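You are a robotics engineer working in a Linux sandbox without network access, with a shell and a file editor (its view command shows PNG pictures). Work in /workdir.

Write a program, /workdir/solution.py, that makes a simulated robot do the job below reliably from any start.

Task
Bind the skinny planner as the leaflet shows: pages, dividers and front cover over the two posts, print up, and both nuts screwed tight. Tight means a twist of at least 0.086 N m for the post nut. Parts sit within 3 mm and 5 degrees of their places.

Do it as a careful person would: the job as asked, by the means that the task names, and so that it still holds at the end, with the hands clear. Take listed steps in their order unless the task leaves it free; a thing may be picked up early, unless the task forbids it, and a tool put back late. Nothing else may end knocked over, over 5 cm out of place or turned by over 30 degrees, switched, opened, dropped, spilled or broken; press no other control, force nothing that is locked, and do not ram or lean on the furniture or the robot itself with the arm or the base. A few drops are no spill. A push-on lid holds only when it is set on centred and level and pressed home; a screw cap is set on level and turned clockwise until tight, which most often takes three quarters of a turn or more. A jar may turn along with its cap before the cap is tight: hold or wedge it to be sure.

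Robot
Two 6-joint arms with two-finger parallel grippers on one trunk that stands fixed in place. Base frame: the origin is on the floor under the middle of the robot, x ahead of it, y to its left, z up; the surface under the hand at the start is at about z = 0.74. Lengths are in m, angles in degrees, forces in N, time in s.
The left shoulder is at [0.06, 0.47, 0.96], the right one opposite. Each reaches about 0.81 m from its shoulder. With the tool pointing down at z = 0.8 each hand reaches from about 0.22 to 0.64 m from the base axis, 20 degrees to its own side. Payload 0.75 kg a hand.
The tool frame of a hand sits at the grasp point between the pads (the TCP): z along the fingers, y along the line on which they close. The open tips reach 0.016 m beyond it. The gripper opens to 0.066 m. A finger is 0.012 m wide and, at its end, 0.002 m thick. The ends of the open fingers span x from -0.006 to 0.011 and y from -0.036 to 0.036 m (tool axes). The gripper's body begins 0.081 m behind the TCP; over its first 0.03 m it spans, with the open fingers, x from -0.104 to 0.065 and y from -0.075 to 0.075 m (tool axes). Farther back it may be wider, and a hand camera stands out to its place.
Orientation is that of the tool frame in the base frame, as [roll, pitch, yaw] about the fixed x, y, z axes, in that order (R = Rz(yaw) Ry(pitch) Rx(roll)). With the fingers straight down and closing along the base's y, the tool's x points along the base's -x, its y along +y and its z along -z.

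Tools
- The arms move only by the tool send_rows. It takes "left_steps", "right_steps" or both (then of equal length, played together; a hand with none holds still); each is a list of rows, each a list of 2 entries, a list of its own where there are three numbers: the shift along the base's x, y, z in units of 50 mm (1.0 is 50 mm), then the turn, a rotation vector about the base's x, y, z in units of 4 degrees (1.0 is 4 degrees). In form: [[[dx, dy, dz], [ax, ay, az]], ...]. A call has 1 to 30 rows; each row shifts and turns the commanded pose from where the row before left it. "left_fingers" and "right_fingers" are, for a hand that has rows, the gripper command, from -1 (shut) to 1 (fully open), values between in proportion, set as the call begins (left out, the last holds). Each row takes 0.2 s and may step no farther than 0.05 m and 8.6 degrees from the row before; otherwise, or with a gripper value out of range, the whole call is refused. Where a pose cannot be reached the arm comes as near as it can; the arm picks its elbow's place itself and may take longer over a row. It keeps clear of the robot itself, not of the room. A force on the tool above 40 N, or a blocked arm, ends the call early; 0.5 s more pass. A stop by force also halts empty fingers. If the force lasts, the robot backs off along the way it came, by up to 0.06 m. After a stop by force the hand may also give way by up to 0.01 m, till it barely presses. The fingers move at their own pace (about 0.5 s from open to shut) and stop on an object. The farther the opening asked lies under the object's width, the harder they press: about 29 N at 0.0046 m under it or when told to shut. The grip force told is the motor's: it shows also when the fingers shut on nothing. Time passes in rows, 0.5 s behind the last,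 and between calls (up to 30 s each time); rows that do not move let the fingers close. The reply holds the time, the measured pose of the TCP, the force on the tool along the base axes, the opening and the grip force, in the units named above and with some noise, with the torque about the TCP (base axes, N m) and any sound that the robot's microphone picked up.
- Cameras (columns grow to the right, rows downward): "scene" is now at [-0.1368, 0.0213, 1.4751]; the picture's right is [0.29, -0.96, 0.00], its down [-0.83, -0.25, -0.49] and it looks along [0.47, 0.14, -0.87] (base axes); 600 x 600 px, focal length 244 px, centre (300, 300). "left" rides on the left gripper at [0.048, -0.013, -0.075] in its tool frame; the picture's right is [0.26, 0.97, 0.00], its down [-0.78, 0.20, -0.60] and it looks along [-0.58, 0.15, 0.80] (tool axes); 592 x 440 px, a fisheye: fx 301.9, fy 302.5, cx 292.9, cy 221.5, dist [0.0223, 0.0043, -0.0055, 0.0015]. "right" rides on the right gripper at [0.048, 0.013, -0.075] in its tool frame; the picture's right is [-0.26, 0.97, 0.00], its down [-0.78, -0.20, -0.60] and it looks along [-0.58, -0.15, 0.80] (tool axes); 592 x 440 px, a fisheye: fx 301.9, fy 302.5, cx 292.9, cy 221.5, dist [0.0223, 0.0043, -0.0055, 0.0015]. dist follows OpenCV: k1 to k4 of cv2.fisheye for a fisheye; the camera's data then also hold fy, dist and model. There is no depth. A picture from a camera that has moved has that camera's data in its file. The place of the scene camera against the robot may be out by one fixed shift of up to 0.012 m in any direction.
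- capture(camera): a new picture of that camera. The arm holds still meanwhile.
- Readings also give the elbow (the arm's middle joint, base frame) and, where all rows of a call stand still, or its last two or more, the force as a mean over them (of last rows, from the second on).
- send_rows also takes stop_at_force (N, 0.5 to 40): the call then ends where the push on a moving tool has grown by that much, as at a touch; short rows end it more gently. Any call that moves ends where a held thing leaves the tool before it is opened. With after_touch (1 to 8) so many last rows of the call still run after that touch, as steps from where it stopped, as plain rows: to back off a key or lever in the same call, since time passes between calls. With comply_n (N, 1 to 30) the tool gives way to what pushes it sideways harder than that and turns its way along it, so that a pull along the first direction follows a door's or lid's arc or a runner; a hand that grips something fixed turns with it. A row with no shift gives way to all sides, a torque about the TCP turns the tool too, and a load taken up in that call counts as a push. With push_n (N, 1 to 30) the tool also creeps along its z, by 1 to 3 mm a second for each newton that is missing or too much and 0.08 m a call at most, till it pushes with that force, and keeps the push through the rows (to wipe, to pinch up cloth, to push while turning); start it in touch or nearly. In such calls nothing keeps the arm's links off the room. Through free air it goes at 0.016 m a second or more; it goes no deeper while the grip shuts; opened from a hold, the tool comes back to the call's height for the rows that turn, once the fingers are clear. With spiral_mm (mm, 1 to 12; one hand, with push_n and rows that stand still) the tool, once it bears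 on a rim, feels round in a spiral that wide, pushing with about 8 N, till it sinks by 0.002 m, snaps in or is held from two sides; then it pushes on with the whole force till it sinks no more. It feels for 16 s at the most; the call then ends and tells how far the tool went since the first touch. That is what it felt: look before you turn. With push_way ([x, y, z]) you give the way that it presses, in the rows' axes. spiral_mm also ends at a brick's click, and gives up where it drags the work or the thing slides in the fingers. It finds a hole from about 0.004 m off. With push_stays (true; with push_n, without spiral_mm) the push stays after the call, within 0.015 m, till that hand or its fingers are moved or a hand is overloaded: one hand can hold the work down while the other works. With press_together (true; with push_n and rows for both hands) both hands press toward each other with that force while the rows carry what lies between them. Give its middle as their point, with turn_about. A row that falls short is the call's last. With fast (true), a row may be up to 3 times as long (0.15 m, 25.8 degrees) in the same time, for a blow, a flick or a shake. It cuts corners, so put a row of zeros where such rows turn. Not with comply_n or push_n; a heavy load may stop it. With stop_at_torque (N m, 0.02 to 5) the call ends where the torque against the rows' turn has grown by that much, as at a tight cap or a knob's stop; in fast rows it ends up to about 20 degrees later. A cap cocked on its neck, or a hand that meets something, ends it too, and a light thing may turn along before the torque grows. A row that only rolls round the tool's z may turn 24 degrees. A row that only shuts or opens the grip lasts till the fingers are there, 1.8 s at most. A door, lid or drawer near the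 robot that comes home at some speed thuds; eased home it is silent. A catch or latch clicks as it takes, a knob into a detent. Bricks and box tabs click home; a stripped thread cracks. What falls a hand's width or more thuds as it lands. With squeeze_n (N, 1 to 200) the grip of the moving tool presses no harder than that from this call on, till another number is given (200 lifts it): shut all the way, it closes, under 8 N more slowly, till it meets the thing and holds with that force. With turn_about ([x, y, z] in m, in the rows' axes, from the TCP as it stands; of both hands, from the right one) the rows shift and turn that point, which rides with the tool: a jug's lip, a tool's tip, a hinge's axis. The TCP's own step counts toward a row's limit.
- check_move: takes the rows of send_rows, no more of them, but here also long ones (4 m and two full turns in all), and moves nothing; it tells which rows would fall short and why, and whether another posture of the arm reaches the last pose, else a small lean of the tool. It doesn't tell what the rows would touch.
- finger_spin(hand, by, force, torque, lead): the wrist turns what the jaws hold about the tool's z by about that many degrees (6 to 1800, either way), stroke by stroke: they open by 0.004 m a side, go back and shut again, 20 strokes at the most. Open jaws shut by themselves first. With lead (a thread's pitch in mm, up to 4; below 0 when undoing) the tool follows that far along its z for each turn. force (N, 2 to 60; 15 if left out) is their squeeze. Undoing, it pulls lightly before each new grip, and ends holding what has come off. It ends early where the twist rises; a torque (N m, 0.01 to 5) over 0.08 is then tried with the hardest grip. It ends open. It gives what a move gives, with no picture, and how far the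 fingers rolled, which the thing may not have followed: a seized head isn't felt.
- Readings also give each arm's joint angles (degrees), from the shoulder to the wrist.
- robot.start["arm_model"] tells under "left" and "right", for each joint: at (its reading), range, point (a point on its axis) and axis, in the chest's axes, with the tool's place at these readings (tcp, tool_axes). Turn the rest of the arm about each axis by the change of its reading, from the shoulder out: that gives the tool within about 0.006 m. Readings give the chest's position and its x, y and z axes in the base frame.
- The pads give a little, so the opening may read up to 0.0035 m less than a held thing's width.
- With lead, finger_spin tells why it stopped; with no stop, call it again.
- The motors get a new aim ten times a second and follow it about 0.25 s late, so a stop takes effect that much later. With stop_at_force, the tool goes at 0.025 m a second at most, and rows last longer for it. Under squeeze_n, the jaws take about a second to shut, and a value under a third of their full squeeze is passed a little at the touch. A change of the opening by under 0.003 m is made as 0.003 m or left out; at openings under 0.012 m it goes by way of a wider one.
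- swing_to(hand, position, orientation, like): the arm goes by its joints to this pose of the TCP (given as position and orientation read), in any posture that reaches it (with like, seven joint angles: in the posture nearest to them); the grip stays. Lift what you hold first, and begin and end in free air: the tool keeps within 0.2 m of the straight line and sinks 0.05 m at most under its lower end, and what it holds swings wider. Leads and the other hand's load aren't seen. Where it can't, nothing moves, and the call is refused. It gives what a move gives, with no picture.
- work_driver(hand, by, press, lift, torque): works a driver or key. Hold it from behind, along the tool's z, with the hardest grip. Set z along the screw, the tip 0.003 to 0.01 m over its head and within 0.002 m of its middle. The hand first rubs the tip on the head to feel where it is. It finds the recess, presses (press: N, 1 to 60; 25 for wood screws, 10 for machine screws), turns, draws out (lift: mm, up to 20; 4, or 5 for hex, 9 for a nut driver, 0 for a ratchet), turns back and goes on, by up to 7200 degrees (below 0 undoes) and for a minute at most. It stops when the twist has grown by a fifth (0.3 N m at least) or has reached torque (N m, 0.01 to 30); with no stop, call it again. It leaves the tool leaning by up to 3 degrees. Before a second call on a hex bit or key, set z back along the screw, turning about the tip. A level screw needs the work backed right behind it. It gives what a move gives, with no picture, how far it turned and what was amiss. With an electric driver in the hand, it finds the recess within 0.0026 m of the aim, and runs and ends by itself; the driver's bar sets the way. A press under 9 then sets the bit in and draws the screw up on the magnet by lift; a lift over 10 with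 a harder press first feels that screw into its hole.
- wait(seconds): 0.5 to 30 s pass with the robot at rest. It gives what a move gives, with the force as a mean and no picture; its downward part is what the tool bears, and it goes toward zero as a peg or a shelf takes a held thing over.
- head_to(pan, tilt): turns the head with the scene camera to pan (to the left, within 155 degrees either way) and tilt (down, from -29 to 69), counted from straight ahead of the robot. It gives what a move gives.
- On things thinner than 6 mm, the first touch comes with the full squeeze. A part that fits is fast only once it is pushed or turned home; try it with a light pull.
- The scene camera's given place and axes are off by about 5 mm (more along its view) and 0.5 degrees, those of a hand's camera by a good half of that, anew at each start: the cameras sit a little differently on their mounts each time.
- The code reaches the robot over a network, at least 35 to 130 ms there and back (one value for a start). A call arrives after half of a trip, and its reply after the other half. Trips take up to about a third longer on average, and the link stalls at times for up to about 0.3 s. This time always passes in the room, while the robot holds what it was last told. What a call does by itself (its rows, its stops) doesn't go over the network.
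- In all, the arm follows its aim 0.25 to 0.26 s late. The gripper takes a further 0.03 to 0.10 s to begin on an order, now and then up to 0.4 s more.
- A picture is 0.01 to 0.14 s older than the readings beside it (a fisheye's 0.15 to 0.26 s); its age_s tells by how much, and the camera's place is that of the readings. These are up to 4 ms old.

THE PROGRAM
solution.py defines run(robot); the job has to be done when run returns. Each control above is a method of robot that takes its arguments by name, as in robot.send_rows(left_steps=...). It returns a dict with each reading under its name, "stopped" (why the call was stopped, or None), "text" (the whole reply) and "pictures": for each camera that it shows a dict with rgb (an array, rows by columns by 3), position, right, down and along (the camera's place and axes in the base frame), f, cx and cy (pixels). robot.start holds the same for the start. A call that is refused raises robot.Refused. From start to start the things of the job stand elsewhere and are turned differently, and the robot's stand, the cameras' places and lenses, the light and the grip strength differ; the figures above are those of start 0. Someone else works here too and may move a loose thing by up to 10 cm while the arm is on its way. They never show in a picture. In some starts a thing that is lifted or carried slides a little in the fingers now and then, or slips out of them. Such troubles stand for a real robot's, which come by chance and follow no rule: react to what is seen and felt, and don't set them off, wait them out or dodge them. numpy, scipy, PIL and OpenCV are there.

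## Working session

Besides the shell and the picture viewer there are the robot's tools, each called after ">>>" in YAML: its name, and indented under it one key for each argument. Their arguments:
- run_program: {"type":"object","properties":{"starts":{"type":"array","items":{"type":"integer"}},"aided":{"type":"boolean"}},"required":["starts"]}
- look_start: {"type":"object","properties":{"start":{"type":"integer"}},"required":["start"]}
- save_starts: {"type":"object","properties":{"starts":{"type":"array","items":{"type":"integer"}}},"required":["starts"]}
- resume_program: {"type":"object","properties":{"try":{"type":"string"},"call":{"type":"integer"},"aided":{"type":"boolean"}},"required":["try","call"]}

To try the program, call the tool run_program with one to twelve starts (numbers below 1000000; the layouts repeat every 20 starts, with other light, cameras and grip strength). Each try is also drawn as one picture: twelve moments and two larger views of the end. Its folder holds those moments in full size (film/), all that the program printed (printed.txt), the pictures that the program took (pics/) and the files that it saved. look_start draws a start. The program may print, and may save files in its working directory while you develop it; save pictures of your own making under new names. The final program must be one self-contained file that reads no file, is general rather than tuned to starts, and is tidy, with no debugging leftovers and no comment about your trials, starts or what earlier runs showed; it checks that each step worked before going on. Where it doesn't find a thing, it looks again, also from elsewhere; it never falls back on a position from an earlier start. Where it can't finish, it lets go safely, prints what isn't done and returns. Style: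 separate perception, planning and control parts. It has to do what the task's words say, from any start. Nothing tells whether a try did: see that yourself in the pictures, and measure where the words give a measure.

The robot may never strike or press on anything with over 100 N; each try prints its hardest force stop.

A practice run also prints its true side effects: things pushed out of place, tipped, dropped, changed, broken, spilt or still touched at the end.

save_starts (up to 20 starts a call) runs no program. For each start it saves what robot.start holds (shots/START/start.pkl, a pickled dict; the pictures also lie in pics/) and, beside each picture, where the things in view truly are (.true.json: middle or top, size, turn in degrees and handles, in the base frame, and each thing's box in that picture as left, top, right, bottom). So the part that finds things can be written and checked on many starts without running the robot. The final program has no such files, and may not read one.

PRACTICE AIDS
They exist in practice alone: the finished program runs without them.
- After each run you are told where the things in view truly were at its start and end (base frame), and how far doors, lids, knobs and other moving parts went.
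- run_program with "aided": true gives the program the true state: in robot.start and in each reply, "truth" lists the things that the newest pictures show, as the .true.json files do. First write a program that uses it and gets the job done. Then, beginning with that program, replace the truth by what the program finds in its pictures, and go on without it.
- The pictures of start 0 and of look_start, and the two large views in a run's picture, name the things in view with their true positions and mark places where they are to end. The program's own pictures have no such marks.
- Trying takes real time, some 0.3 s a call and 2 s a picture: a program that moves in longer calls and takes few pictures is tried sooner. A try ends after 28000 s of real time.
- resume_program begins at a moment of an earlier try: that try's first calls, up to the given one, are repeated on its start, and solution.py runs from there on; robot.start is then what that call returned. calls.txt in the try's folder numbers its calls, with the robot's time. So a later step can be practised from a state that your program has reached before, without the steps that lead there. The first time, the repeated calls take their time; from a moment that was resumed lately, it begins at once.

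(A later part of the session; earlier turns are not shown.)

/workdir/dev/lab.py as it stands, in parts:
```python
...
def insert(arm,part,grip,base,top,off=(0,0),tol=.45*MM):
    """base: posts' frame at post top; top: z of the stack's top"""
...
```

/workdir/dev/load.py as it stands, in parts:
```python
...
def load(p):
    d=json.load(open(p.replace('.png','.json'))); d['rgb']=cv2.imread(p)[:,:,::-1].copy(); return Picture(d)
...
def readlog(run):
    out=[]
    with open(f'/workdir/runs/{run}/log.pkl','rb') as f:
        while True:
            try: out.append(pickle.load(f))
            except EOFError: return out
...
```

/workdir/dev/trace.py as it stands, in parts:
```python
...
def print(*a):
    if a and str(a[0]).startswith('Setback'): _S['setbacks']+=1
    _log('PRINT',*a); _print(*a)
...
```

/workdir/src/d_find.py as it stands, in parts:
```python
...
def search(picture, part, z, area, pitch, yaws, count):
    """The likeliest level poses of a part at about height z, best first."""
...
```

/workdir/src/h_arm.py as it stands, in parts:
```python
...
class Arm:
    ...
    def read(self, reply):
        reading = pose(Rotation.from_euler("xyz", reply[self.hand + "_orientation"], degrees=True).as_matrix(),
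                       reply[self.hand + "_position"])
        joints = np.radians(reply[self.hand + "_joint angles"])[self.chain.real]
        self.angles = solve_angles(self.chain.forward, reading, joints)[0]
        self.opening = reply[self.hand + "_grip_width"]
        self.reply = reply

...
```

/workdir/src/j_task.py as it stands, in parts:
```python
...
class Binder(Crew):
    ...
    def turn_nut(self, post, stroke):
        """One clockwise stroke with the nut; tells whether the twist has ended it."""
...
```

```bash
cd /workdir && python - <<'E'
exec(open('/workdir/dev/load.py').read())
for run in ('015_start8','015_start48'):
    L=readlog(run); cum=0; last=None; shut=False
    print(run,len(L))
    for i,(n,k,r) in enumerate(L):
        if not isinstance(r,dict): continue
        if n=='send_rows' and 'left_steps' in k:
            st=np.array(k['left_steps']); w=r['left_grip_width']; j=r['left_joint angles'][-1]
            if last is not None and w<.016 and r['left_position'][2]<.80 and abs(j-last)>1.5:
                cum+=last-j; print(' ',i,'turn %.0f cum %.0f'%(last-j,cum),'z%.1f'%(r['left_position'][2]*1e3),'F%.0f'%r['left_wrist_force'][2],'t',k.get('stop_at_torque'),'STOP' if r['stopped'] else '',end=';')
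            last=j
        if 'truth' in r and n=='capture' and cum:
            T={t['name']:t for t in r['truth'] if t['centre'][2]>.755}
            if 'post nut' in T and 'back cover' in T: print('  nut z',T['post nut']['centre'][2],'rel',(T['post nut']['yaw']-T['back cover']['yaw'])%360,'b',T['back cover']['yaw'])
    print()
E
```

```text
015_start8 100
  31 turn 269 cum 269 z789.5 F3 t 0.09 ;  nut z 0.776 rel 100.0 b -76.0
  36 turn 269 cum 538 z788.9 F7 t 0.09 ;  nut z 0.775 rel 191.0 b -76.0
  41 turn 270 cum 808 z788.4 F9 t 0.09 ;  nut z 0.775 rel 281.0 b -76.0
  46 turn 270 cum 1078 z788.3 F7 t 0.09 ;  nut z 0.774 rel 11.0 b -76.0
  51 turn 269 cum 1347 z787.7 F10 t 0.09 ;  nut z 0.773 rel 101.0 b -76.0
  56 turn 270 cum 1617 z787.4 F8 t 0.09 ;  nut z 0.773 rel 191.0 b -76.0
  61 turn 270 cum 1887 z786.5 F10 t 0.09 ;  nut z 0.772 rel 281.0 b -76.0
  66 turn 119 cum 2006 z786.3 F12 t 0.06 ;  nut z 0.772 rel 163.0 b -77.0
  71 turn 118 cum 2123 z786.0 F14 t 0.06 ;  nut z 0.772 rel 42.0 b -76.0
  76 turn 30 cum 2153 z786.2 F1 t 0.06 STOP;  nut z 0.772 rel 13.0 b -76.0
  81 turn 101 cum 2254 z783.5 F2 t 0.09 STOP;  nut z 0.772 rel 7.0 b -134.0
  86 turn 12 cum 2267 z783.7 F2 t 0.09 STOP;  nut z 0.772 rel 7.0 b -140.0
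  91 turn 115 cum 2382 z782.4 F2 t 0.12 STOP;  nut z 0.772 rel 7.0 b 119.0
  96 turn 71 cum 2453 z782.9 F-0 t 0.15 STOP;  nut z 0.772 rel 8.0 b 103.0
  nut z 0.772 rel 7.0 b 104.0

015_start48 92
  23 turn 270 cum 270 z789.0 F5 t 0.09 ;  nut z 0.776 rel 98.0 b -74.0
  28 turn 269 cum 539 z788.2 F8 t 0.09 ;  nut z 0.775 rel 189.0 b -74.0
  33 turn 270 cum 809 z787.4 F12 t 0.09 ;  nut z 0.775 rel 279.0 b -74.0
  38 turn 270 cum 1079 z787.2 F10 t 0.09 ;  nut z 0.774 rel 9.0 b -74.0
  43 turn 270 cum 1349 z786.5 F10 t 0.09 ;  nut z 0.773 rel 99.0 b -74.0
  48 turn 270 cum 1619 z785.9 F10 t 0.09 ;  nut z 0.773 rel 189.0 b -74.0
  53 turn 270 cum 1889 z785.4 F10 t 0.09 ;  nut z 0.772 rel 280.0 b -74.0
  58 turn 120 cum 2009 z785.0 F9 t 0.06 ;  nut z 0.772 rel 159.0 b -74.0
  63 turn 119 cum 2128 z784.7 F12 t 0.06 ;  nut z 0.772 rel 39.0 b -74.0
  68 turn 26 cum 2154 z784.9 F0 t 0.06 STOP;  nut z 0.772 rel 12.0 b -74.0
  73 turn 122 cum 2276 z778.0 F10 t 0.09 ;  nut z 0.772 rel 7.0 b -136.0
  78 turn 34 cum 2310 z778.6 F3 t 0.09 STOP;  nut z 0.772 rel 8.0 b -163.0
  83 turn 122 cum 2432 z778.6 F8 t 0.12 ;  nut z 0.772 rel 7.0 b 110.0
  88 turn 122 cum 2554 z780.0 F4 t 0.15 STOP;  nut z 0.772 rel 8.0 b 56.0
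  nut z 0.772 rel 8.0 b 56.0
```

```bash
cd /workdir && cat > dev/zs.py <<'E'
import sys,re,numpy as np
st={k:[] for k in ('pre','mid','stall')}
for run in sys.argv[1:]:
    L=open('/workdir/runs/%s/trace.txt'%run).read().split('\n'); left=None; out=[]; post=None; tool=None
    for l in L:
        b=' '.join(l.split()[3:])
        m=re.match(r'> fit_nut (\d)',b)
        if m and m.group(1)!=post: post=m.group(1); out.append('\n  N'+post); left=None; lastz=None
        m=re.search(r'= turn_nut.* left (-?\d+)',b)
        if m: left=int(m.group(1)); new=True
        if b.startswith('TRUE') and left is not None and new:
            ns=[int(x[2]) for x in re.findall(r'postnut\((-?\d+),(-?\d+),(\d+)\|',b) if 765<int(x[2])<780]
            if len(ns)>int(post): 
                z=ns if len(ns)==1 else [max(ns),min(ns)]; new=False
                if z!=lastz: out.append('L%d:%s'%(left,'/'.join(str(x-770) for x in z))); lastz=z
    print(run,' '.join(out))
E
python dev/zs.py 022_start{203,7,205,217,318,202,9} 021_start{6,304,313}
```

```text
022_start203 
  N0 L1889:6 L1596:5 L1057:4 L786:3 L245:2 
  N1 L1890:6/2 L1622:5/2 L1092:4/2 L828:3/2 L305:2/2
022_start7 
  N0 L1889:6 L1598:5 L1060:4 L791:3 L250:2 
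  N1 L1890:6/2 L1620:5/2 L1084:4/2 L816:3/2 L305:2/2
022_start205 
  N0 L1890:6 L1594:5 L1061:4 L525:3 L257:2 
  N1 L1890:6/2 L1624:5/2 L1099:4/2 L576:3/2 L320:2/2 L-443:2/1 L-472:2/2
022_start217 
  N0 L1890:6 L1621:5 L1085:4 L549:3 L281:2 
  N1 L1890:6/2 L1625:5/2 L1096:4/2 L575:3/2 L317:2/2
022_start318 
  N0 L1889:6 L1621:5 L1092:4 L561:3 L293:2 
  N1 L1889:6/2 L1620:5/2 L1081:4/2 L821:3/2 L282:2/2
022_start202 
  N0 L1889:6 L1616:5 L1086:4 L576:3 L327:2 
  N1 L1889:6/2 L1622:5/2 L1087:4/2 L818:3/2 L281:2/2 L32:2/1 L-251:2/2 L-312:2/1 L-341:2/2 L-389:1/1 L-393:2/2
022_start9 
  N0 L1890:6 L1597:5 L1064:4 L534:3 L268:2 
  N1 L1890:6/2 L1620:5/2 L1107:4/2 L580:3/2 L311:2/2 L-464:2/1
021_start6 
  N0 L1889:6 L1619:5 L1078:4 L540:3 L269:2
021_start304 
  N0 L1890:6 L1620:5 L1081:4 L542:3 L273:2
021_start313 
  N0 L1889:6 L1620:5 L1080:4 L541:3 L271:2
```

```bash
cd /workdir && cat > dev/cum.py <<'E'
"""cum.py RUN... : true cumulative nut angle past 2160 per B stroke, with force, torque, swing"""
import sys,re,numpy as np
def strokes(run):
    L=open('/workdir/runs/%s/trace.txt'%run).read().split('\n'); post=None; bb=None; S={}; pend=0; rows=[]
    for l in L:
        b=' '.join(l.split()[3:])
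        m=re.match(r'> fit_nut (\d)',b)
        if m: post=int(m.group(1))
        m=re.search(r'= turn_nut (-?\d+)/(\d+) t(\S+) p(\d+) (\w+) left (-?\d+)(.*)',b)
        if m:
            if m.group(4)=='10' and m.group(2)=='270': S[post]=dict(cum=0,rel=None,pend=0,rows=[],first=True)
            s=S[post]; s['pend']+=int(m.group(1))
            F=re.findall(r'F\[\S+ \S+ (\S+)\] T(\S+)',m.group(7))
            s['rows'].append(dict(turn=int(m.group(1)),ang=int(m.group(2)),t=float(m.group(3)),p=int(m.group(4)),stop=m.group(5),L=int(m.group(6)),F0=float(F[0][0]) if F else 0,F=float(F[-1][0]) if F else 0,T=float(F[-1][1]) if F else 0,cum=None,b0=bb,b1=None))
        if b.startswith('TRUE'):
            m=re.search(r'backcove\((-?\d+),(-?\d+),\d+\|(-?\d+)',b)
            if m: bb=tuple(map(int,m.groups()))
            if post in S and S[post]['rows'] and m:
                s=S[post]; r=s['rows'][-1]
                if r['b1'] is None: r['b1']=bb
                a=np.radians(bb[2]); R=np.array([[np.cos(a),-np.sin(a)],[np.sin(a),np.cos(a)]]); P=np.array(bb[:2])+R@[(-36,36)[post],18.3]
                for x,y,z,w in re.findall(r'postnut\((-?\d+),(-?\d+),(\d+)\|(-?\d+)',b):
                    if np.hypot(int(x)-P[0],int(y)-P[1])<6 and r['cum'] is None:
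                        rel=int(w)-bb[2]
                        if s['rel'] is None: s['cum']=s['pend']
                        else:
                            d=s['rel']-rel; e=s['pend']-(0 if r['b0'] is None else 0); s['cum']+=e+20-((e+20-d)%360)
                        s['rel']=rel; s['pend']=0; r['cum']=s['cum']
    return S
if __name__=='__main__':
  ph={'pre':[],'mid':[],'end':[]}
  for run in sys.argv[1:]:
    for post,s in strokes(run).items():
        R=[r for r in s['rows'] if r['ang']==30]; C=[r['cum'] for r in R if r['cum'] is not None]
        if not C: continue
        print(run[9:],post,' '.join('?' if r['cum'] is None else str(r['cum']-2160) for r in R))
        for r in R:
            if r['cum'] is not None and r['stop']=='free': ph['pre' if r['cum']<2155 else 'end' if post==1 and r['cum']>max(C)-4 and r['cum']>2360 else 'mid'].append((r['T'],r['F']))
  for k,v in ph.items(): v=np.array(v); print(k,len(v),'T %.3f+-%.3f'%(v[:,0].mean(),v[:,0].std()),'F %.1f'%v[:,1].mean())
E
python dev/cum.py 022_start{203,7,205,217,318,202,9,301,200,219}
```

```text
203 0 -68 -41 -16 13 44 73 102 131
203 1 -65 -38 -13 17 46 56 82 109 139 168 196 224 246 266 277 277 278 276 277 277 277 277
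7 0 -59 -29 0 30 59 88 117 145
7 1 -55 -26 2 31 60 88 118 147 177 206 236 260 260 260 260 261 260 260 260 260 261
205 0 -97 -69 -47 -19 8 36 67 96
205 1 -77 -48 -21 2 28 52 80 109 139 169 199 228 258 258 280 280 279 279 280 280 279 279
217 0 -54 -25 4 33 62 91 120 150
217 1 -70 -40 -11 18 48 75 104 131 155 181 209 237 238 266 277 276 277 277 276 277 277 277
318 0 -69 -41 -14 11 40 67 91 118 146
318 1 -63 -39 -11 18 45 74 104 134 164 192 222 251 278 277 277 278 278 278 278 276 278
202 0 -65 -36 -6 23 48 73 100 128 157
202 1 -52 -21 11 23 52 78 109 137 166 196 224 251 273 274 273 274 274 274 273 272
9 0 -77 -46 -17 11 39 66 91 117
9 1 -66 -38 -10 13 41 69 98 128 157 187 216 241 265 266 266 265 266 266 266 265 264
301 0 -64 -36 -8 17 45 74 101 129 158
301 1 -64 -34 -2 28 57 86 116 123 152 180 209 237 266 281 282 ?
200 0 -70 -42 -12 7 14 41 70 100 131
200 1 -59 -57 -29 -4 -4 16 41 41 41 69 97 126 154 183 212 241 240 263 ?
219 0 -54 -27 3 32 60 89 119 146
pre 49 T 0.152+-0.054 F 8.6
mid 146 T 0.157+-0.066 F 8.6
end 48 T 0.230+-0.082 F 11.1
```

```bash
cd /workdir && cat > dev/sw.py <<'E'
import sys; sys.path.insert(0,'dev')
from cum import *
def P(b,post):
    a=np.radians(b[2]); return np.array(b[:2])+np.array([[np.cos(a),-np.sin(a)],[np.sin(a),np.cos(a)]])@[(-36,36)[post],18.3]
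for run in sys.argv[1:]:
    for post,s in strokes(run).items():
        R=[r for r in s['rows'] if r['ang']>30 and r['b0'] and r['b1']]
        print(run[9:],post,'y%d'%R[0]['b0'][2],' '.join('%d(%d,%d)F%d'%((r['b1'][2]-r['b0'][2]+180)%360-180,*np.round(P(r['b1'],post)-P(r['b0'],post)),r['F']) for r in R))
E
python dev/sw.py 022_start{203,7,205,217,318,202,9,301,200,219,210}; grep -c . /dev/null; for r in 202 9 301; do grep -B4 "PRINT Setback: the nut isn't between" runs/022_start$r/trace.txt | grep -E "turn_nut|sight_round|backcove" | cut -c14-130 | sed 's/  */ /g' | head -9; done
```

```text
203 0 y-30 -1(-2,4)F5 0(-2,0)F4 -1(-1,2)F4 0(-2,1)F3 0(-2,0)F4 -1(-1,2)F3 0(-4,2)F2 -2(2,2)F2
203 1 y-41 1(-2,1)F6 -2(1,1)F8 -7(0,1)F5 -5(0,2)F8 -5(2,2)F6 -10(1,3)F6 -3(1,3)F7 -5(-2,4)F9
7 0 y-10 0(-2,1)F7 -1(-2,3)F3 -1(-2,1)F2 -1(0,1)F4 0(-2,0)F2 -1(-1,3)F5 0(-3,0)F3 -2(-1,3)F2
7 1 y-26 0(-4,0)F7 -2(-2,1)F5 -1(-3,1)F5 -2(-3,3)F4 -21(-1,7)F5 -7(-3,5)F5 -5(-2,4)F5 -3(-6,3)F6
205 0 y122 28(-2,2)F6 -3(-1,8)F4 -3(-3,8)F4 -2(-1,3)F8 -1(-2,2)F6 -2(-3,1)F2 -1(-3,2)F4 -2(-4,0)F5
205 1 y106 -4(-5,3)F6 -7(-1,5)F7 -8(-1,5)F6 -9(-3,5)F4 -7(-1,4)F4 -14(0,5)F3 -8(-2,2)F3 -22(-5,4)F4
217 0 y130 -1(-2,3)F9 -2(-1,3)F7 -2(-2,4)F8 -3(-3,5)F6 -1(-2,2)F6 -2(-4,4)F7 -2(-4,4)F5 -3(-5,7)F6
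217 1 y85 -6(-6,4)F9 -5(-2,6)F5 -5(-2,5)F5 -11(-1,5)F6 -7(-3,4)F5 -12(-4,3)F6 -34(-4,6)F3 -12(-4,7)F5
318 0 y191 -3(-4,3)F6 -3(1,1)F3 -8(-1,2)F1 -7(-1,1)F1 -1(0,1)F5 -3(-1,1)F2 -6(-2,2)F5 -4(3,0)F5
318 1 y113 -2(-3,3)F4 0(-1,1)F6 -1(-1,1)F2 -9(1,3)F3 -2(0,2)F1 -1(1,0)F0 -4(-2,3)F3 -3(0,3)F4
202 0 y-75 -1(2,3)F9 -1(0,3)F7 -9(-3,8)F3 -10(2,7)F5 -19(-1,7)F5 -22(0,7)F5 -9(0,4)F5 -11(-2,8)F4
202 1 y170 -3(-5,5)F5 -2(-1,4)F2 -2(0,2)F4 -2(-1,2)F2 -3(-4,1)F2 0(0,2)F0 -2(-2,1)F0 -2(-2,4)F0
9 0 y-24 -1(-4,3)F6 -3(-1,5)F5 -5(-1,8)F4 -4(-1,5)F3 -7(0,8)F4 -4(-1,5)F3 -5(-2,7)F4 -4(-4,5)F3
9 1 y-65 -2(-7,3)F6 -19(-1,7)F6 -7(-3,6)F7 -10(-1,8)F5 -4(-3,6)F6 -1(-2,8)F5 -2(-2,6)F6 -2(-4,7)F3
301 0 y216 -2(-7,2)F8 -7(-5,2)F4 -4(-6,3)F7 -5(-8,5)F5 -3(-2,2)F5 -3(-5,4)F5 -6(-6,5)F6 -8(-8,4)F6
301 1 y134 -5(-7,1)F4 -3(-3,3)F3 -8(-4,4)F4 -6(-1,3)F4 -23(-5,4)F1 -68(-5,3)F0 -55(-1,3)F2 -19(-4,0)F2 -2(-1,0)F0
200 0 y70 -4(-1,4)F4 -4(2,4)F2 -2(2,2)F2 -7(3,5)F2 -4(2,4)F2 -5(3,3)F2 -2(0,-1)F0 -5(2,4)F5
200 1 y-9 0(-2,4)F6 -6(1,3)F4 -1(-1,2)F4 -11(2,4)F4 -4(0,4)F5 -4(2,0)F4 -1(2,2)F4 -8(0,2)F1
219 0 y66 -2(-2,2)F7 -6(-2,6)F7 -5(-3,7)F7 -3(-5,6)F6 -2(-1,4)F5 -4(-1,5)F4 -4(-2,6)F5 -3(-4,5)F4
210 0 y261 -5(-5,7)F8 -17(4,8)F7 -24(0,10)F8 -19(-1,8)F7 -19(0,7)F6 -4(0,7)F6 3(-5,4)F7 -1(-3,6)F9
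210 1 y152 -8(1,7)F5 -15(-1,7)F4 -19(2,9)F3
0
p115 TRUE backcove(381,276,757|203,t0) notepage(381,276,745|203,t0) tealtab(376,273,749|204,t0) weekpage(381,275,
p115 = sight_round_post front cover <375.5 249.9 767.0|0.0 0.0 -135.2> -> None 
p128 TRUE backcove(382,301,757|183,t0) notepage(383,301,745|183,t0) tealtab(377,300,749|183,t0) weekpage(382,301,75
p129 TRUE backcove(382,301,757|183,t0) postnut(419,284,772|231,t0)
p129 = sight_round_post front cover <375.9 281.8 767.0|0.0 0.0 -165.8> -> None 
p221 TRUE backcove(378,318,757|144,t0) postnut(338,324,772|8,t0)
p222 TRUE backcove(378,318,757|144,t0) postnut(338,324,772|8,t0)
p222 = sight_round_post front cover <371.0 312.8 767.0|0.0 0.0 142.9> -> None 
p229 TRUE backcove(378,318,757|144,t0) postnut(338,324,772|8,t0)
p91 TRUE backcove(348,209,757|-43,t0) postnut(334,247,774|170,t0)
p91 = sight_round_post front cover <351.2 207.2 767.0|0.0 0.0 -34.6> -> None 
p126 TRUE backcove(322,241,757|-86,t0) postnut(338,278,772|-85,t0) postnut(343,206,775|154,t0)
p126 = sight_round_post front cover <310.4 229.3 767.0|0.0 0.0 -66.3> -> None 
p133 TRUE backcove(329,259,757|257,t0) notepage(328,259,745|257,t0) tealtab(327,254,749|257,t0) weekpage(329,259,
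p133 = sight_round_post front cover <320.3 254.0 767.0|0.0 0.0 -93.1> -> None 
p140 TRUE backcove(328,274,757|252,t0) notepage(328,274,745|251,t0) tealtab(326,268,749|252,t0) weekpage(328,274,
p140 = sight_round_post front cover <326.4 271.8 767.0|0.0 0.0 -106.6> -> None 
p148 TRUE backcove(324,287,757|248,t0) notepage(324,287,745|247,t0) tealtab(322,282,749|247,t0) weekpage(324,287,75
p167 TRUE backcove(406,308,757|156,t0) notepage(406,308,745|156,t0) tealtab(401,311,749|157,t0) weekpage(407,308,75
p168 TRUE backcove(406,308,757|156,t0) postnut(432,277,772|204,t0)
p168 = sight_round_post front cover <402.1 292.1 767.0|0.0 0.0 162.9> -> None 
p245 TRUE backcove(315,337,757|21,t0) postnut(275,341,772|179,t0) postnut(342,367,773|180,t0)
p245 = sight_round_post front cover <357.5 322.1 767.0|0.0 0.0 86.8> -> None 
p255 TRUE backcove(301,375,757|-34,t0) postnut(281,410,772|124,t0) postnut(341,370,773|-90,t0)
p255 = sight_round_post front cover <308.9 330.2 767.0|0.0 0.0 18.7> -> None 
```

```bash
cd /workdir && wc -l src/*.py && cat src/j_task.py
```

```text
  116 src/a_head.py
  180 src/b_edges.py
  128 src/c_fit.py
  105 src/d_find.py
  241 src/e_sight.py
  172 src/f_model.py
  277 src/g_plan.py
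  202 src/h_arm.py
  146 src/i_find.py
  403 src/j_task.py
 1970 total
# ======================================================================================
# Control: the job
# ======================================================================================

@dataclass
class Load:
    """A part in the hand, with the tool's pose in its frame and the place that it came from."""
    part: Part
    grip: np.ndarray
    origin: np.ndarray


class Binder(Crew):
    """Does the job step by step. Each step checks its result and raises Setback if it's amiss."""
    ATTEMPTS = 8
    SHEET_SQUEEZE, FULL_SQUEEZE = 15, 200
    PLANNER_VIEWS = [shift(-25 * MM, -85 * MM), shift(-10 * MM, 70 * MM)]

    def __init__(self, robot):
        super().__init__(robot)
        self.builder = None
        self.load = None
        self.is_planner_lost = False
        self.nuts_tight = set()

    # ---- Taking and putting down

    def is_allowed(self, part, leg):
        """Whether the robot would let the arms go through a leg and the one after it."""
        if leg.onward is not None and not self.is_allowed(part, leg.onward):
            return False
        start, end = (spot @ grip_at(part, leg.hold, full_depth(part)) for spot in (leg.start, leg.end))
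        return self.use(leg.arm).accepts(lifted(start), start, lifted(start), lifted(end), end)

    def choose_leg(self, part, place, goal, visited):
        arms = [arm for arm in self.arms if arm.model.landmarks]
        legs = plan_route(self.bench, self.builder, arms, part, place, goal, visited)
        return next((leg for leg in legs if self.is_allowed(part, leg)), None)

    def approach(self, part, goal, visited):
        """Brings a hand above the part, ready for the next leg of its way; gives that leg and the picture."""
        for place in self.whereabouts(part):
            for is_measured in (False, True, True, True):
                leg = self.choose_leg(part, place, goal, visited)
                if leg is None:
                    place = None if is_measured else self.inspect(part, place)
                else:
                    leg.arm.travel(leg.start @ grip_at(part, leg.hold, full_depth(part)))
                    picture = leg.arm.look()
                    place = self.measure(picture, part, leg.start)
                    if place is not None and is_near(place, leg.start, 10 * MM, 5 * DEG):
                        leg.start = place
                        return leg, picture
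                if place is None:
                    break
        raise Setback(f"the {part.name} can't be found or reached")

    def pick(self, part, leg):
        """Takes the part. Where the ground leaves little room, the fingertips come down on it."""
        arm, place = self.arm, leg.start
        depth = free_depth(self.bench, part, place, leg.hold)
        grip, deeper = (grip_at(part, leg.hold, depth + more) for more in (0, 2 * MM))
        touches = depth < 4 * MM and self.bench.bears(place @ deeper, opening_for(part))
        grip = deeper if touches else grip
        goal = place @ grip
        self.load = Load(part, grip, place)
        arm.grip(opening_for(part))
        arm.move(place @ shift(z=27 * MM) @ grip, pace=8 * MM, rest=1, trust=0.7)
        arm.move(place @ shift(z=14 * MM) @ grip, pace=4 * MM, rest=1, trust=0.5)
        if part is NUT or (depth < 4 * MM and not touches):
            arm.settle(arm.angles_for(goal), lambda: is_near(arm.tool, goal, 1.3 * MM))
        else:
            arm.move(goal, pace=3 * MM, rest=1, trust=0.0)
        if abs((arm.tool - goal)[2, 3]) > 4.5 * MM or apart(arm.tool, goal) > (4 if part is NUT else 8) * MM:
            raise Setback(f"the fingers didn't get down round the {part.name}")
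        grip[[0, 2], 3] = (inverse(place) @ arm.tool)[[0, 2], 3]
        arm.grip(0, squeeze_n=self.FULL_SQUEEZE if part is NUT else self.SHEET_SQUEEZE)
        if not arm.holds(part):
            raise Setback(f"the fingers didn't close on the {part.name}")
        arm.rise()

    def look_with_load(self):
        """Measures how the load sits in the fingers, and gives the picture with the load masked."""
        arm, load = self.arm, self.load
        picture = arm.look()
        fit = sight_held(picture, load.part, arm.tool @ inverse(load.grip)) if arm.holds(load.part) else None
        if fit is None:
            raise Setback(f"the {load.part.name} isn't in the fingers as it was taken")
        load.grip = inverse(fit.place) @ arm.tool
        hide_part(picture, load.part, fit.place)
        return picture

    def let_go(self):
        self.arm.grip(self.arm.opening + 20 * MM)
        self.load = None
        self.arm.rise()
        self.arm.grip(FULL_OPENING)

    def lower_and_let_go(self, place, gap):
        """Lets the load go `gap` above its place, or higher where the fingertips need the room."""
        part, goal = self.load.part, place @ self.load.grip
        rise = max(gap, 0.5 * MM - self.bench.headroom(goal, part))
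        self.arm.move(shift(z=rise) @ goal, pace=3 * MM, rest=2, trust=0.0)
        self.bench.places[part].insert(0, place)
        self.let_go()

    def put_down(self, place):
        self.arm.move(shift(z=14 * MM) @ place @ self.load.grip, pace=8 * MM)
        self.lower_and_let_go(place, 1 * MM)

    def fetch(self, part, goal):
        """Gets the part into the builder's hand, by way of a relay where it's out of that arm's reach.

        Tells whether it did; it doesn't for a sheet that turns out to be on the posts already.
        """
        visited = []
        for _ in range(4):
            leg, picture = self.approach(part, goal, visited)
            if part is not NUT and self.note_if_bound(picture, part, leg.start):
                return False
            self.pick(part, leg)
            if leg.onward is None:
                return True
            visited.append(leg.start)
            self.arm.travel(leg.end @ self.load.grip)
            self.look_with_load()
            self.put_down(leg.end)
        raise Setback(f"the {part.name} doesn't get nearer to the planner")

    def recover(self):
        """Frees the hand: a part that it still holds goes back, a lost one is expected under it."""
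        arm, load, bench = self.arm, self.load, self.bench
        if load is not None:
            below = bench.landing(load.part, arm.tool @ inverse(load.grip))
            if arm.holds(load.part):
                spots = [bench.resting_pose(load.part, load.origin), *bench.relay_spots(load.part)]
                spots = (spot for spot in spots if spot is not None and strain(arm.model, spot @ load.grip) < np.inf)
                spot = next(spots, below)
                arm.travel(spot @ load.grip)
                return self.put_down(spot)
            self.lost_at[load.part] = below
        if arm is not None and (load is not None or arm.opening < FULL_OPENING - 3 * MM):
            self.let_go()

    # ---- The planner

    def sight_planner(self, picture):
        """Measures the planner anew, and tells whether the picture shows it about where it was."""
        bench, known = self.bench, self.bench.planner
        fit = sight_stack(picture, bench.top, known)
        self.is_planner_lost = fit is None
        if fit is not None:
            bench.note_planner(self.learn_from(picture, fit, bench.stack_z))
        return fit is not None and is_near(bench.planner, known, 12 * MM, 6 * DEG)

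    def find_planner_if_lost(self):
        if self.is_planner_lost:
            self.is_planner_lost = False
            self.bench.note_planner(self.find(self.bench.top))

    def post_frame(self, picture, posts, must_see):
        """The planner's frame at the height of the posts' ends, with these posts where the picture shows them.

        Where it doesn't show them, they are taken to be in the middle of their holes, unless they must be seen.
        """
        frame = shift(z=POST_TOP_Z - self.bench.stack_z) @ self.bench.planner
        fit = sight_posts(picture, frame, posts)
        return levelled(fit.place) if fit.support > 0.5 else None if must_see else frame

    # ---- The sheets

    def note_if_bound(self, picture, part, place):
        """Tells whether the sheet lies flat on the others with both posts in its holes, and notes it."""
        seat = at_height(self.bench.planner, self.bench.stack_z + part.thickness)
        rise = (place - seat)[2, 3]
        if not is_near(place, seat, 20 * MM, 20 * DEG) or abs(rise) > 2 * MM or tilt_of(place) > 3 * DEG:
            return False
        enough = 0.3 if is_near(place, seat, 4 * MM, 3 * DEG) else 0.5
        if sight_posts(picture, levelled(place, POST_TOP_Z + rise), POSTS).support < enough:
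            return False
        self.bench.bind(part, place)
        return True

    def thread_sheet(self):
        """Brings the held sheet's holes over the posts and lets it down onto the planner."""
        arm, load, bench = self.arm, self.load, self.bench
        holes, blind_looks = POSTS - [0, 0, load.part.thickness], 0
        for _ in range(7):
            tool = at_height(bench.planner, POST_TOP_Z + load.part.thickness) @ load.grip
            views = [tool @ view for view in self.PLANNER_VIEWS if strain(arm.model, tool @ view) < np.inf] or [tool]
            arm.travel(views[blind_looks % len(views)])
            picture = self.look_with_load()
            if abs(load.grip[2, 1]) > np.sin(4 * DEG):
                raise Setback(f"the {load.part.name} sits askew between the fingers")
            frame = self.post_frame(picture, POSTS, blind_looks < 2) if self.sight_planner(picture) else None
            if frame is None:
                blind_looks += 1
                continue
            above = frame @ shift(z=load.part.thickness)
            arm.set_on(shift(z=-2 * MM) @ above @ load.grip, carry(inverse(load.grip), holes))
            self.look_with_load()
            depths = frame[2, 3] - carry(arm.tool @ inverse(load.grip), holes)[:, 2]
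            if depths.mean() > 3.2 * MM and depths.min() > 1.8 * MM:
                seat = at_height(above, bench.planner[2, 3] + load.part.thickness)
                return self.lower_and_let_go(seat, 2.5 * MM)
        raise Setback(f"the {load.part.name} didn't go onto the posts")

    def press_home(self, part):
        """Pushes a sheet that hangs on the posts down them, with the fingertips between its holes."""
        arm, bench = self.arm, self.bench
        seat = at_height(bench.planner @ shift(*POSTS.mean(0)), bench.stack_z + part.thickness)
        tools = [seat @ flat_pose(0, 0, 0, yaw * DEG) @ grip_at(part, shift(3 * MM), 0) for yaw in (90, -90)]
        tool = min(tools, key=lambda tool: strain(arm.model, tool))
        view = arm.tool
        arm.grip(24 * MM)
        arm.travel(tool)
        arm.move(shift(z=14 * MM) @ tool, pace=8 * MM, rest=1, trust=0.5)
        arm.move(tool, pace=2 * MM, rest=2, trust=0.0)
        arm.travel(view)
        arm.grip(FULL_OPENING)

    def bind_sheet(self, part):
        bench = self.bench
        self.find_planner_if_lost()
        if not self.fetch(part, at_height(bench.planner, POST_TOP_Z + part.thickness)):
            return
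        self.thread_sheet()
        for attempt in range(3):
            picture = self.arm.look()
            place = self.measure(picture, part, bench.places[part][0])
            if place is not None and self.note_if_bound(picture, part, place):
                return
            if attempt == 2 or place is None or not bench.hangs_on_posts(part, place):
                raise Setback(f"the {part.name} doesn't lie flat on the planner")
            self.press_home(part)

    # ---- The nuts

    def view_of_post(self, post, tool, attempt):
        """A pose above the tool's from which the camera sees a post and most of the planner."""
        centre = self.bench.planner[:2, 3] * 0.4 + self.bench.posts()[post][:2, 3] * 0.6
        above = pose(tool[:3, :3], [*centre, TRAVEL_Z + (10 + 15 * (attempt % 2)) * MM])
        return above @ shift(x=-25 * MM)

    def set_nut(self, post):
        """Sets the held nut on a post, down to the start of the thread."""
        arm, load, bench = self.arm, self.load, self.bench
        for attempt in range(7):
            goal = nut_goal(arm.model, bench.posts()[post]) @ load.grip
            arm.travel(self.view_of_post(post, goal, attempt))
            picture = self.look_with_load()
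            frame = self.post_frame(picture, POSTS[[post]], attempt < 2) if self.sight_planner(picture) else None
            if frame is None:
                continue
            aside = flat_pose(0, 0, 0, attempt * 120 * DEG) @ shift(0.6 * MM * (attempt > 1))
            end = frame @ shift(*POSTS[post]) @ aside
            goal = at_height(nut_goal(arm.model, end), end[2, 3] + NUT.thickness - 2 * MM) @ load.grip
            arm.set_on(goal, carry(inverse(load.grip), [[0, 0, -NUT.thickness]]))
            if (arm.tool - goal)[2, 3] > -1 * MM:
                arm.wiggle()
            if (arm.tool - goal)[2, 3] < -0.2 * MM:
                self.load, bench.thread_left[post] = None, THREAD_ANGLE
                return
        raise Setback("the nut didn't go onto its post")

    def nut_place(self, post):
        """Where the nut is on its post, going by the thread that is left."""
        gap = THREAD_LENGTH * max(self.bench.thread_left[post], 0) / THREAD_ANGLE
        return at_height(nut_goal(self.builder.model, self.bench.posts()[post]), NUT_SEAT_Z + gap)

    def has_nut(self, post):
        """Looks whether a nut was set on a post and is there."""
        if post not in self.bench.thread_left:
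            return False
        arm = self.use(self.builder)
        for attempt in range(4):
            arm.travel(self.view_of_post(post, self.nut_place(post) @ DOWN, attempt))
            picture = arm.look()
            if self.sight_planner(picture) and shows_nut(picture, self.nut_place(post)):
                return True
        if self.is_planner_lost:
            raise Setback("the planner isn't where it was")
        del self.bench.thread_left[post]
        return False

    def face_nut(self, post, stroke):
        """Brings the open fingers down round a nut on its post, so that they have it well between their pads."""
        arm, bench = self.arm, self.bench
        angles = arm.angles_for(stroke_stance(arm.model, bench.planner, post, stroke) @ STROKE_GRIP)
        arm.grip(opening_for(NUT))
        arm.roll(angles[5] - arm.angles[5])
        arm.run_up(angles, 0.6)
        for _ in range(4):
            arm.relax()
            picture = arm.look()
            fit = sight_round_post(picture, bench.top, bench.planner, POSTS[post])
            top = self.nut_place(post)[2, 3]
            if fit is None or not shows_nut(picture, at_height(fit.place @ shift(*POSTS[post]), top)):
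                raise Setback("the nut isn't between the fingers")
            bench.note_planner(fit.place)
            nut = sight_nut_face(picture, self.nut_place(post))
            stance = stroke_stance(arm.model, bench.planner, post, stroke)
            tool = pose(stance[:3, :3], [*nut[:2, 3], NUT_SEAT_Z + fit.place[2, 3] - bench.stack_z]) @ STROKE_GRIP
            if (np.abs(inverse(tool) @ arm.tool)[:3, 3] < STROKE_LEEWAY).all():
                return
            arm.settle(arm.angles_for(tool), lambda: is_near(arm.tool, tool, 1.3 * MM))
        arm.relax()

    def turn_nut(self, post, stroke):
        """One clockwise stroke with the nut; tells whether the twist has ended it."""
        arm, bench = self.arm, self.bench
        arm.grip(0, squeeze_n=self.FULL_SQUEEZE)
        if not arm.holds(NUT):
            raise Setback("the fingers didn't close on the nut on its post")
        if stroke.bears_on_cover:
            arm.grip(NUT.width + 4 * MM)
            arm.move(shift(z=STROKE_DEPTH - NUT.thickness - 1 * MM) @ arm.tool, pace=1.5 * MM, trust=0.0)
        arm.press(stroke.press)
        if stroke.bears_on_cover:
            arm.grip(0)
        start, count = arm.angles[5], int(np.ceil(stroke.angle / stroke.step))
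        aims = [arm.aim - Arm.WRIST * stroke.angle * min(row / count, 1) for row in range(1, count + 3)]
        is_stopped = not arm.send(aims, stop_at_torque=stroke.torque)
        bench.thread_left[post] -= start - arm.angles[5]
        bench.turned_nut = post
        if is_stopped and "torque" not in str(arm.reply["stopped"]):
            raise Setback(f"the turning of the nut was cut short ({arm.reply['stopped']})")
        arm.relax()
        arm.grip(NUT.width + 6 * MM)
        arm.move(shift(z=9 * MM) @ arm.tool, trust=0.0)
        return is_stopped

    def run_down(self, post):
        """Spins the nut down its thread till it's nearly seated, or till the twist keeps rising."""
        left, stops = self.bench.thread_left, 0
        for _ in range(12):
            if left[post] < 120 * DEG or stops == 2:
                return
            self.face_nut(post, RUN_DOWN)
            stroke = replace(RUN_DOWN, angle=min(RUN_DOWN.angle, left[post] - 90 * DEG))
            stops = stops + 1 if self.turn_nut(post, stroke) else 0
        raise Setback("the planner turns along with the nut")

    def tighten(self, post):
        pass

    def fit_nut(self, post):
        self.find_planner_if_lost()
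        if not self.has_nut(post):
            self.fetch(NUT, nut_goal(self.builder.model, self.bench.posts()[post]))
            self.set_nut(post)
            self.turn_nut(post, CATCH_THREAD)
            if not self.has_nut(post):
                raise Setback("the nut didn't stay on its post")
        self.run_down(post)
        self.tighten(post)
        if not self.has_nut(post):
            raise Setback("the nut isn't on its post")
        self.nuts_tight.add(post)

    # ---- The whole job

    def meet_planner(self):
        """Finds the back cover. The arm next to it will build the planner."""
        self.bench.planner = self.calibrate(BACK_COVER)
        self.builder = self.arm

    def meet_sheet(self, part):
        """Finds a sheet that hasn't been seen yet, and what lies round it."""
        if not self.bench.places[part]:
            self.bench.places[part] = [self.calibrate(part)]
            self.survey(self.bench.places[part][0])

    def persist(self, attempts, step, *arguments):
        """Tries a step till it works, and tells whether it did."""
        for _ in range(attempts):
            try:
                self.recover()
                step(*arguments)
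                return True
            except (Setback, self.robot.Refused) as setback:
                print(f"Setback: {setback}.")
        return False

    def work(self):
        steps = [(self.meet_planner,)]
        steps += [(step, part) for step in (self.meet_sheet, self.bind_sheet) for part in LEAFLET_ORDER]
        steps += [(self.fit_nut, post) for post in range(len(POSTS))]
        for step in steps:
            if not self.persist(self.ATTEMPTS, *step):
                break
        self.persist(self.ATTEMPTS, self.park)

    def undone(self):
        sheets = [f"the {part.name} not bound" for part in LEAFLET_ORDER if part not in self.bench.bound]
        return sheets + [f"nut {post + 1} not tight" for post in range(len(POSTS)) if post not in self.nuts_tight]


def run(robot):
    binder = Binder(robot)
    binder.work()
    undone = binder.undone()
    print("Not done: " + ", ".join(undone) + "." if undone else "The planner is bound and both nuts are tight.")
```

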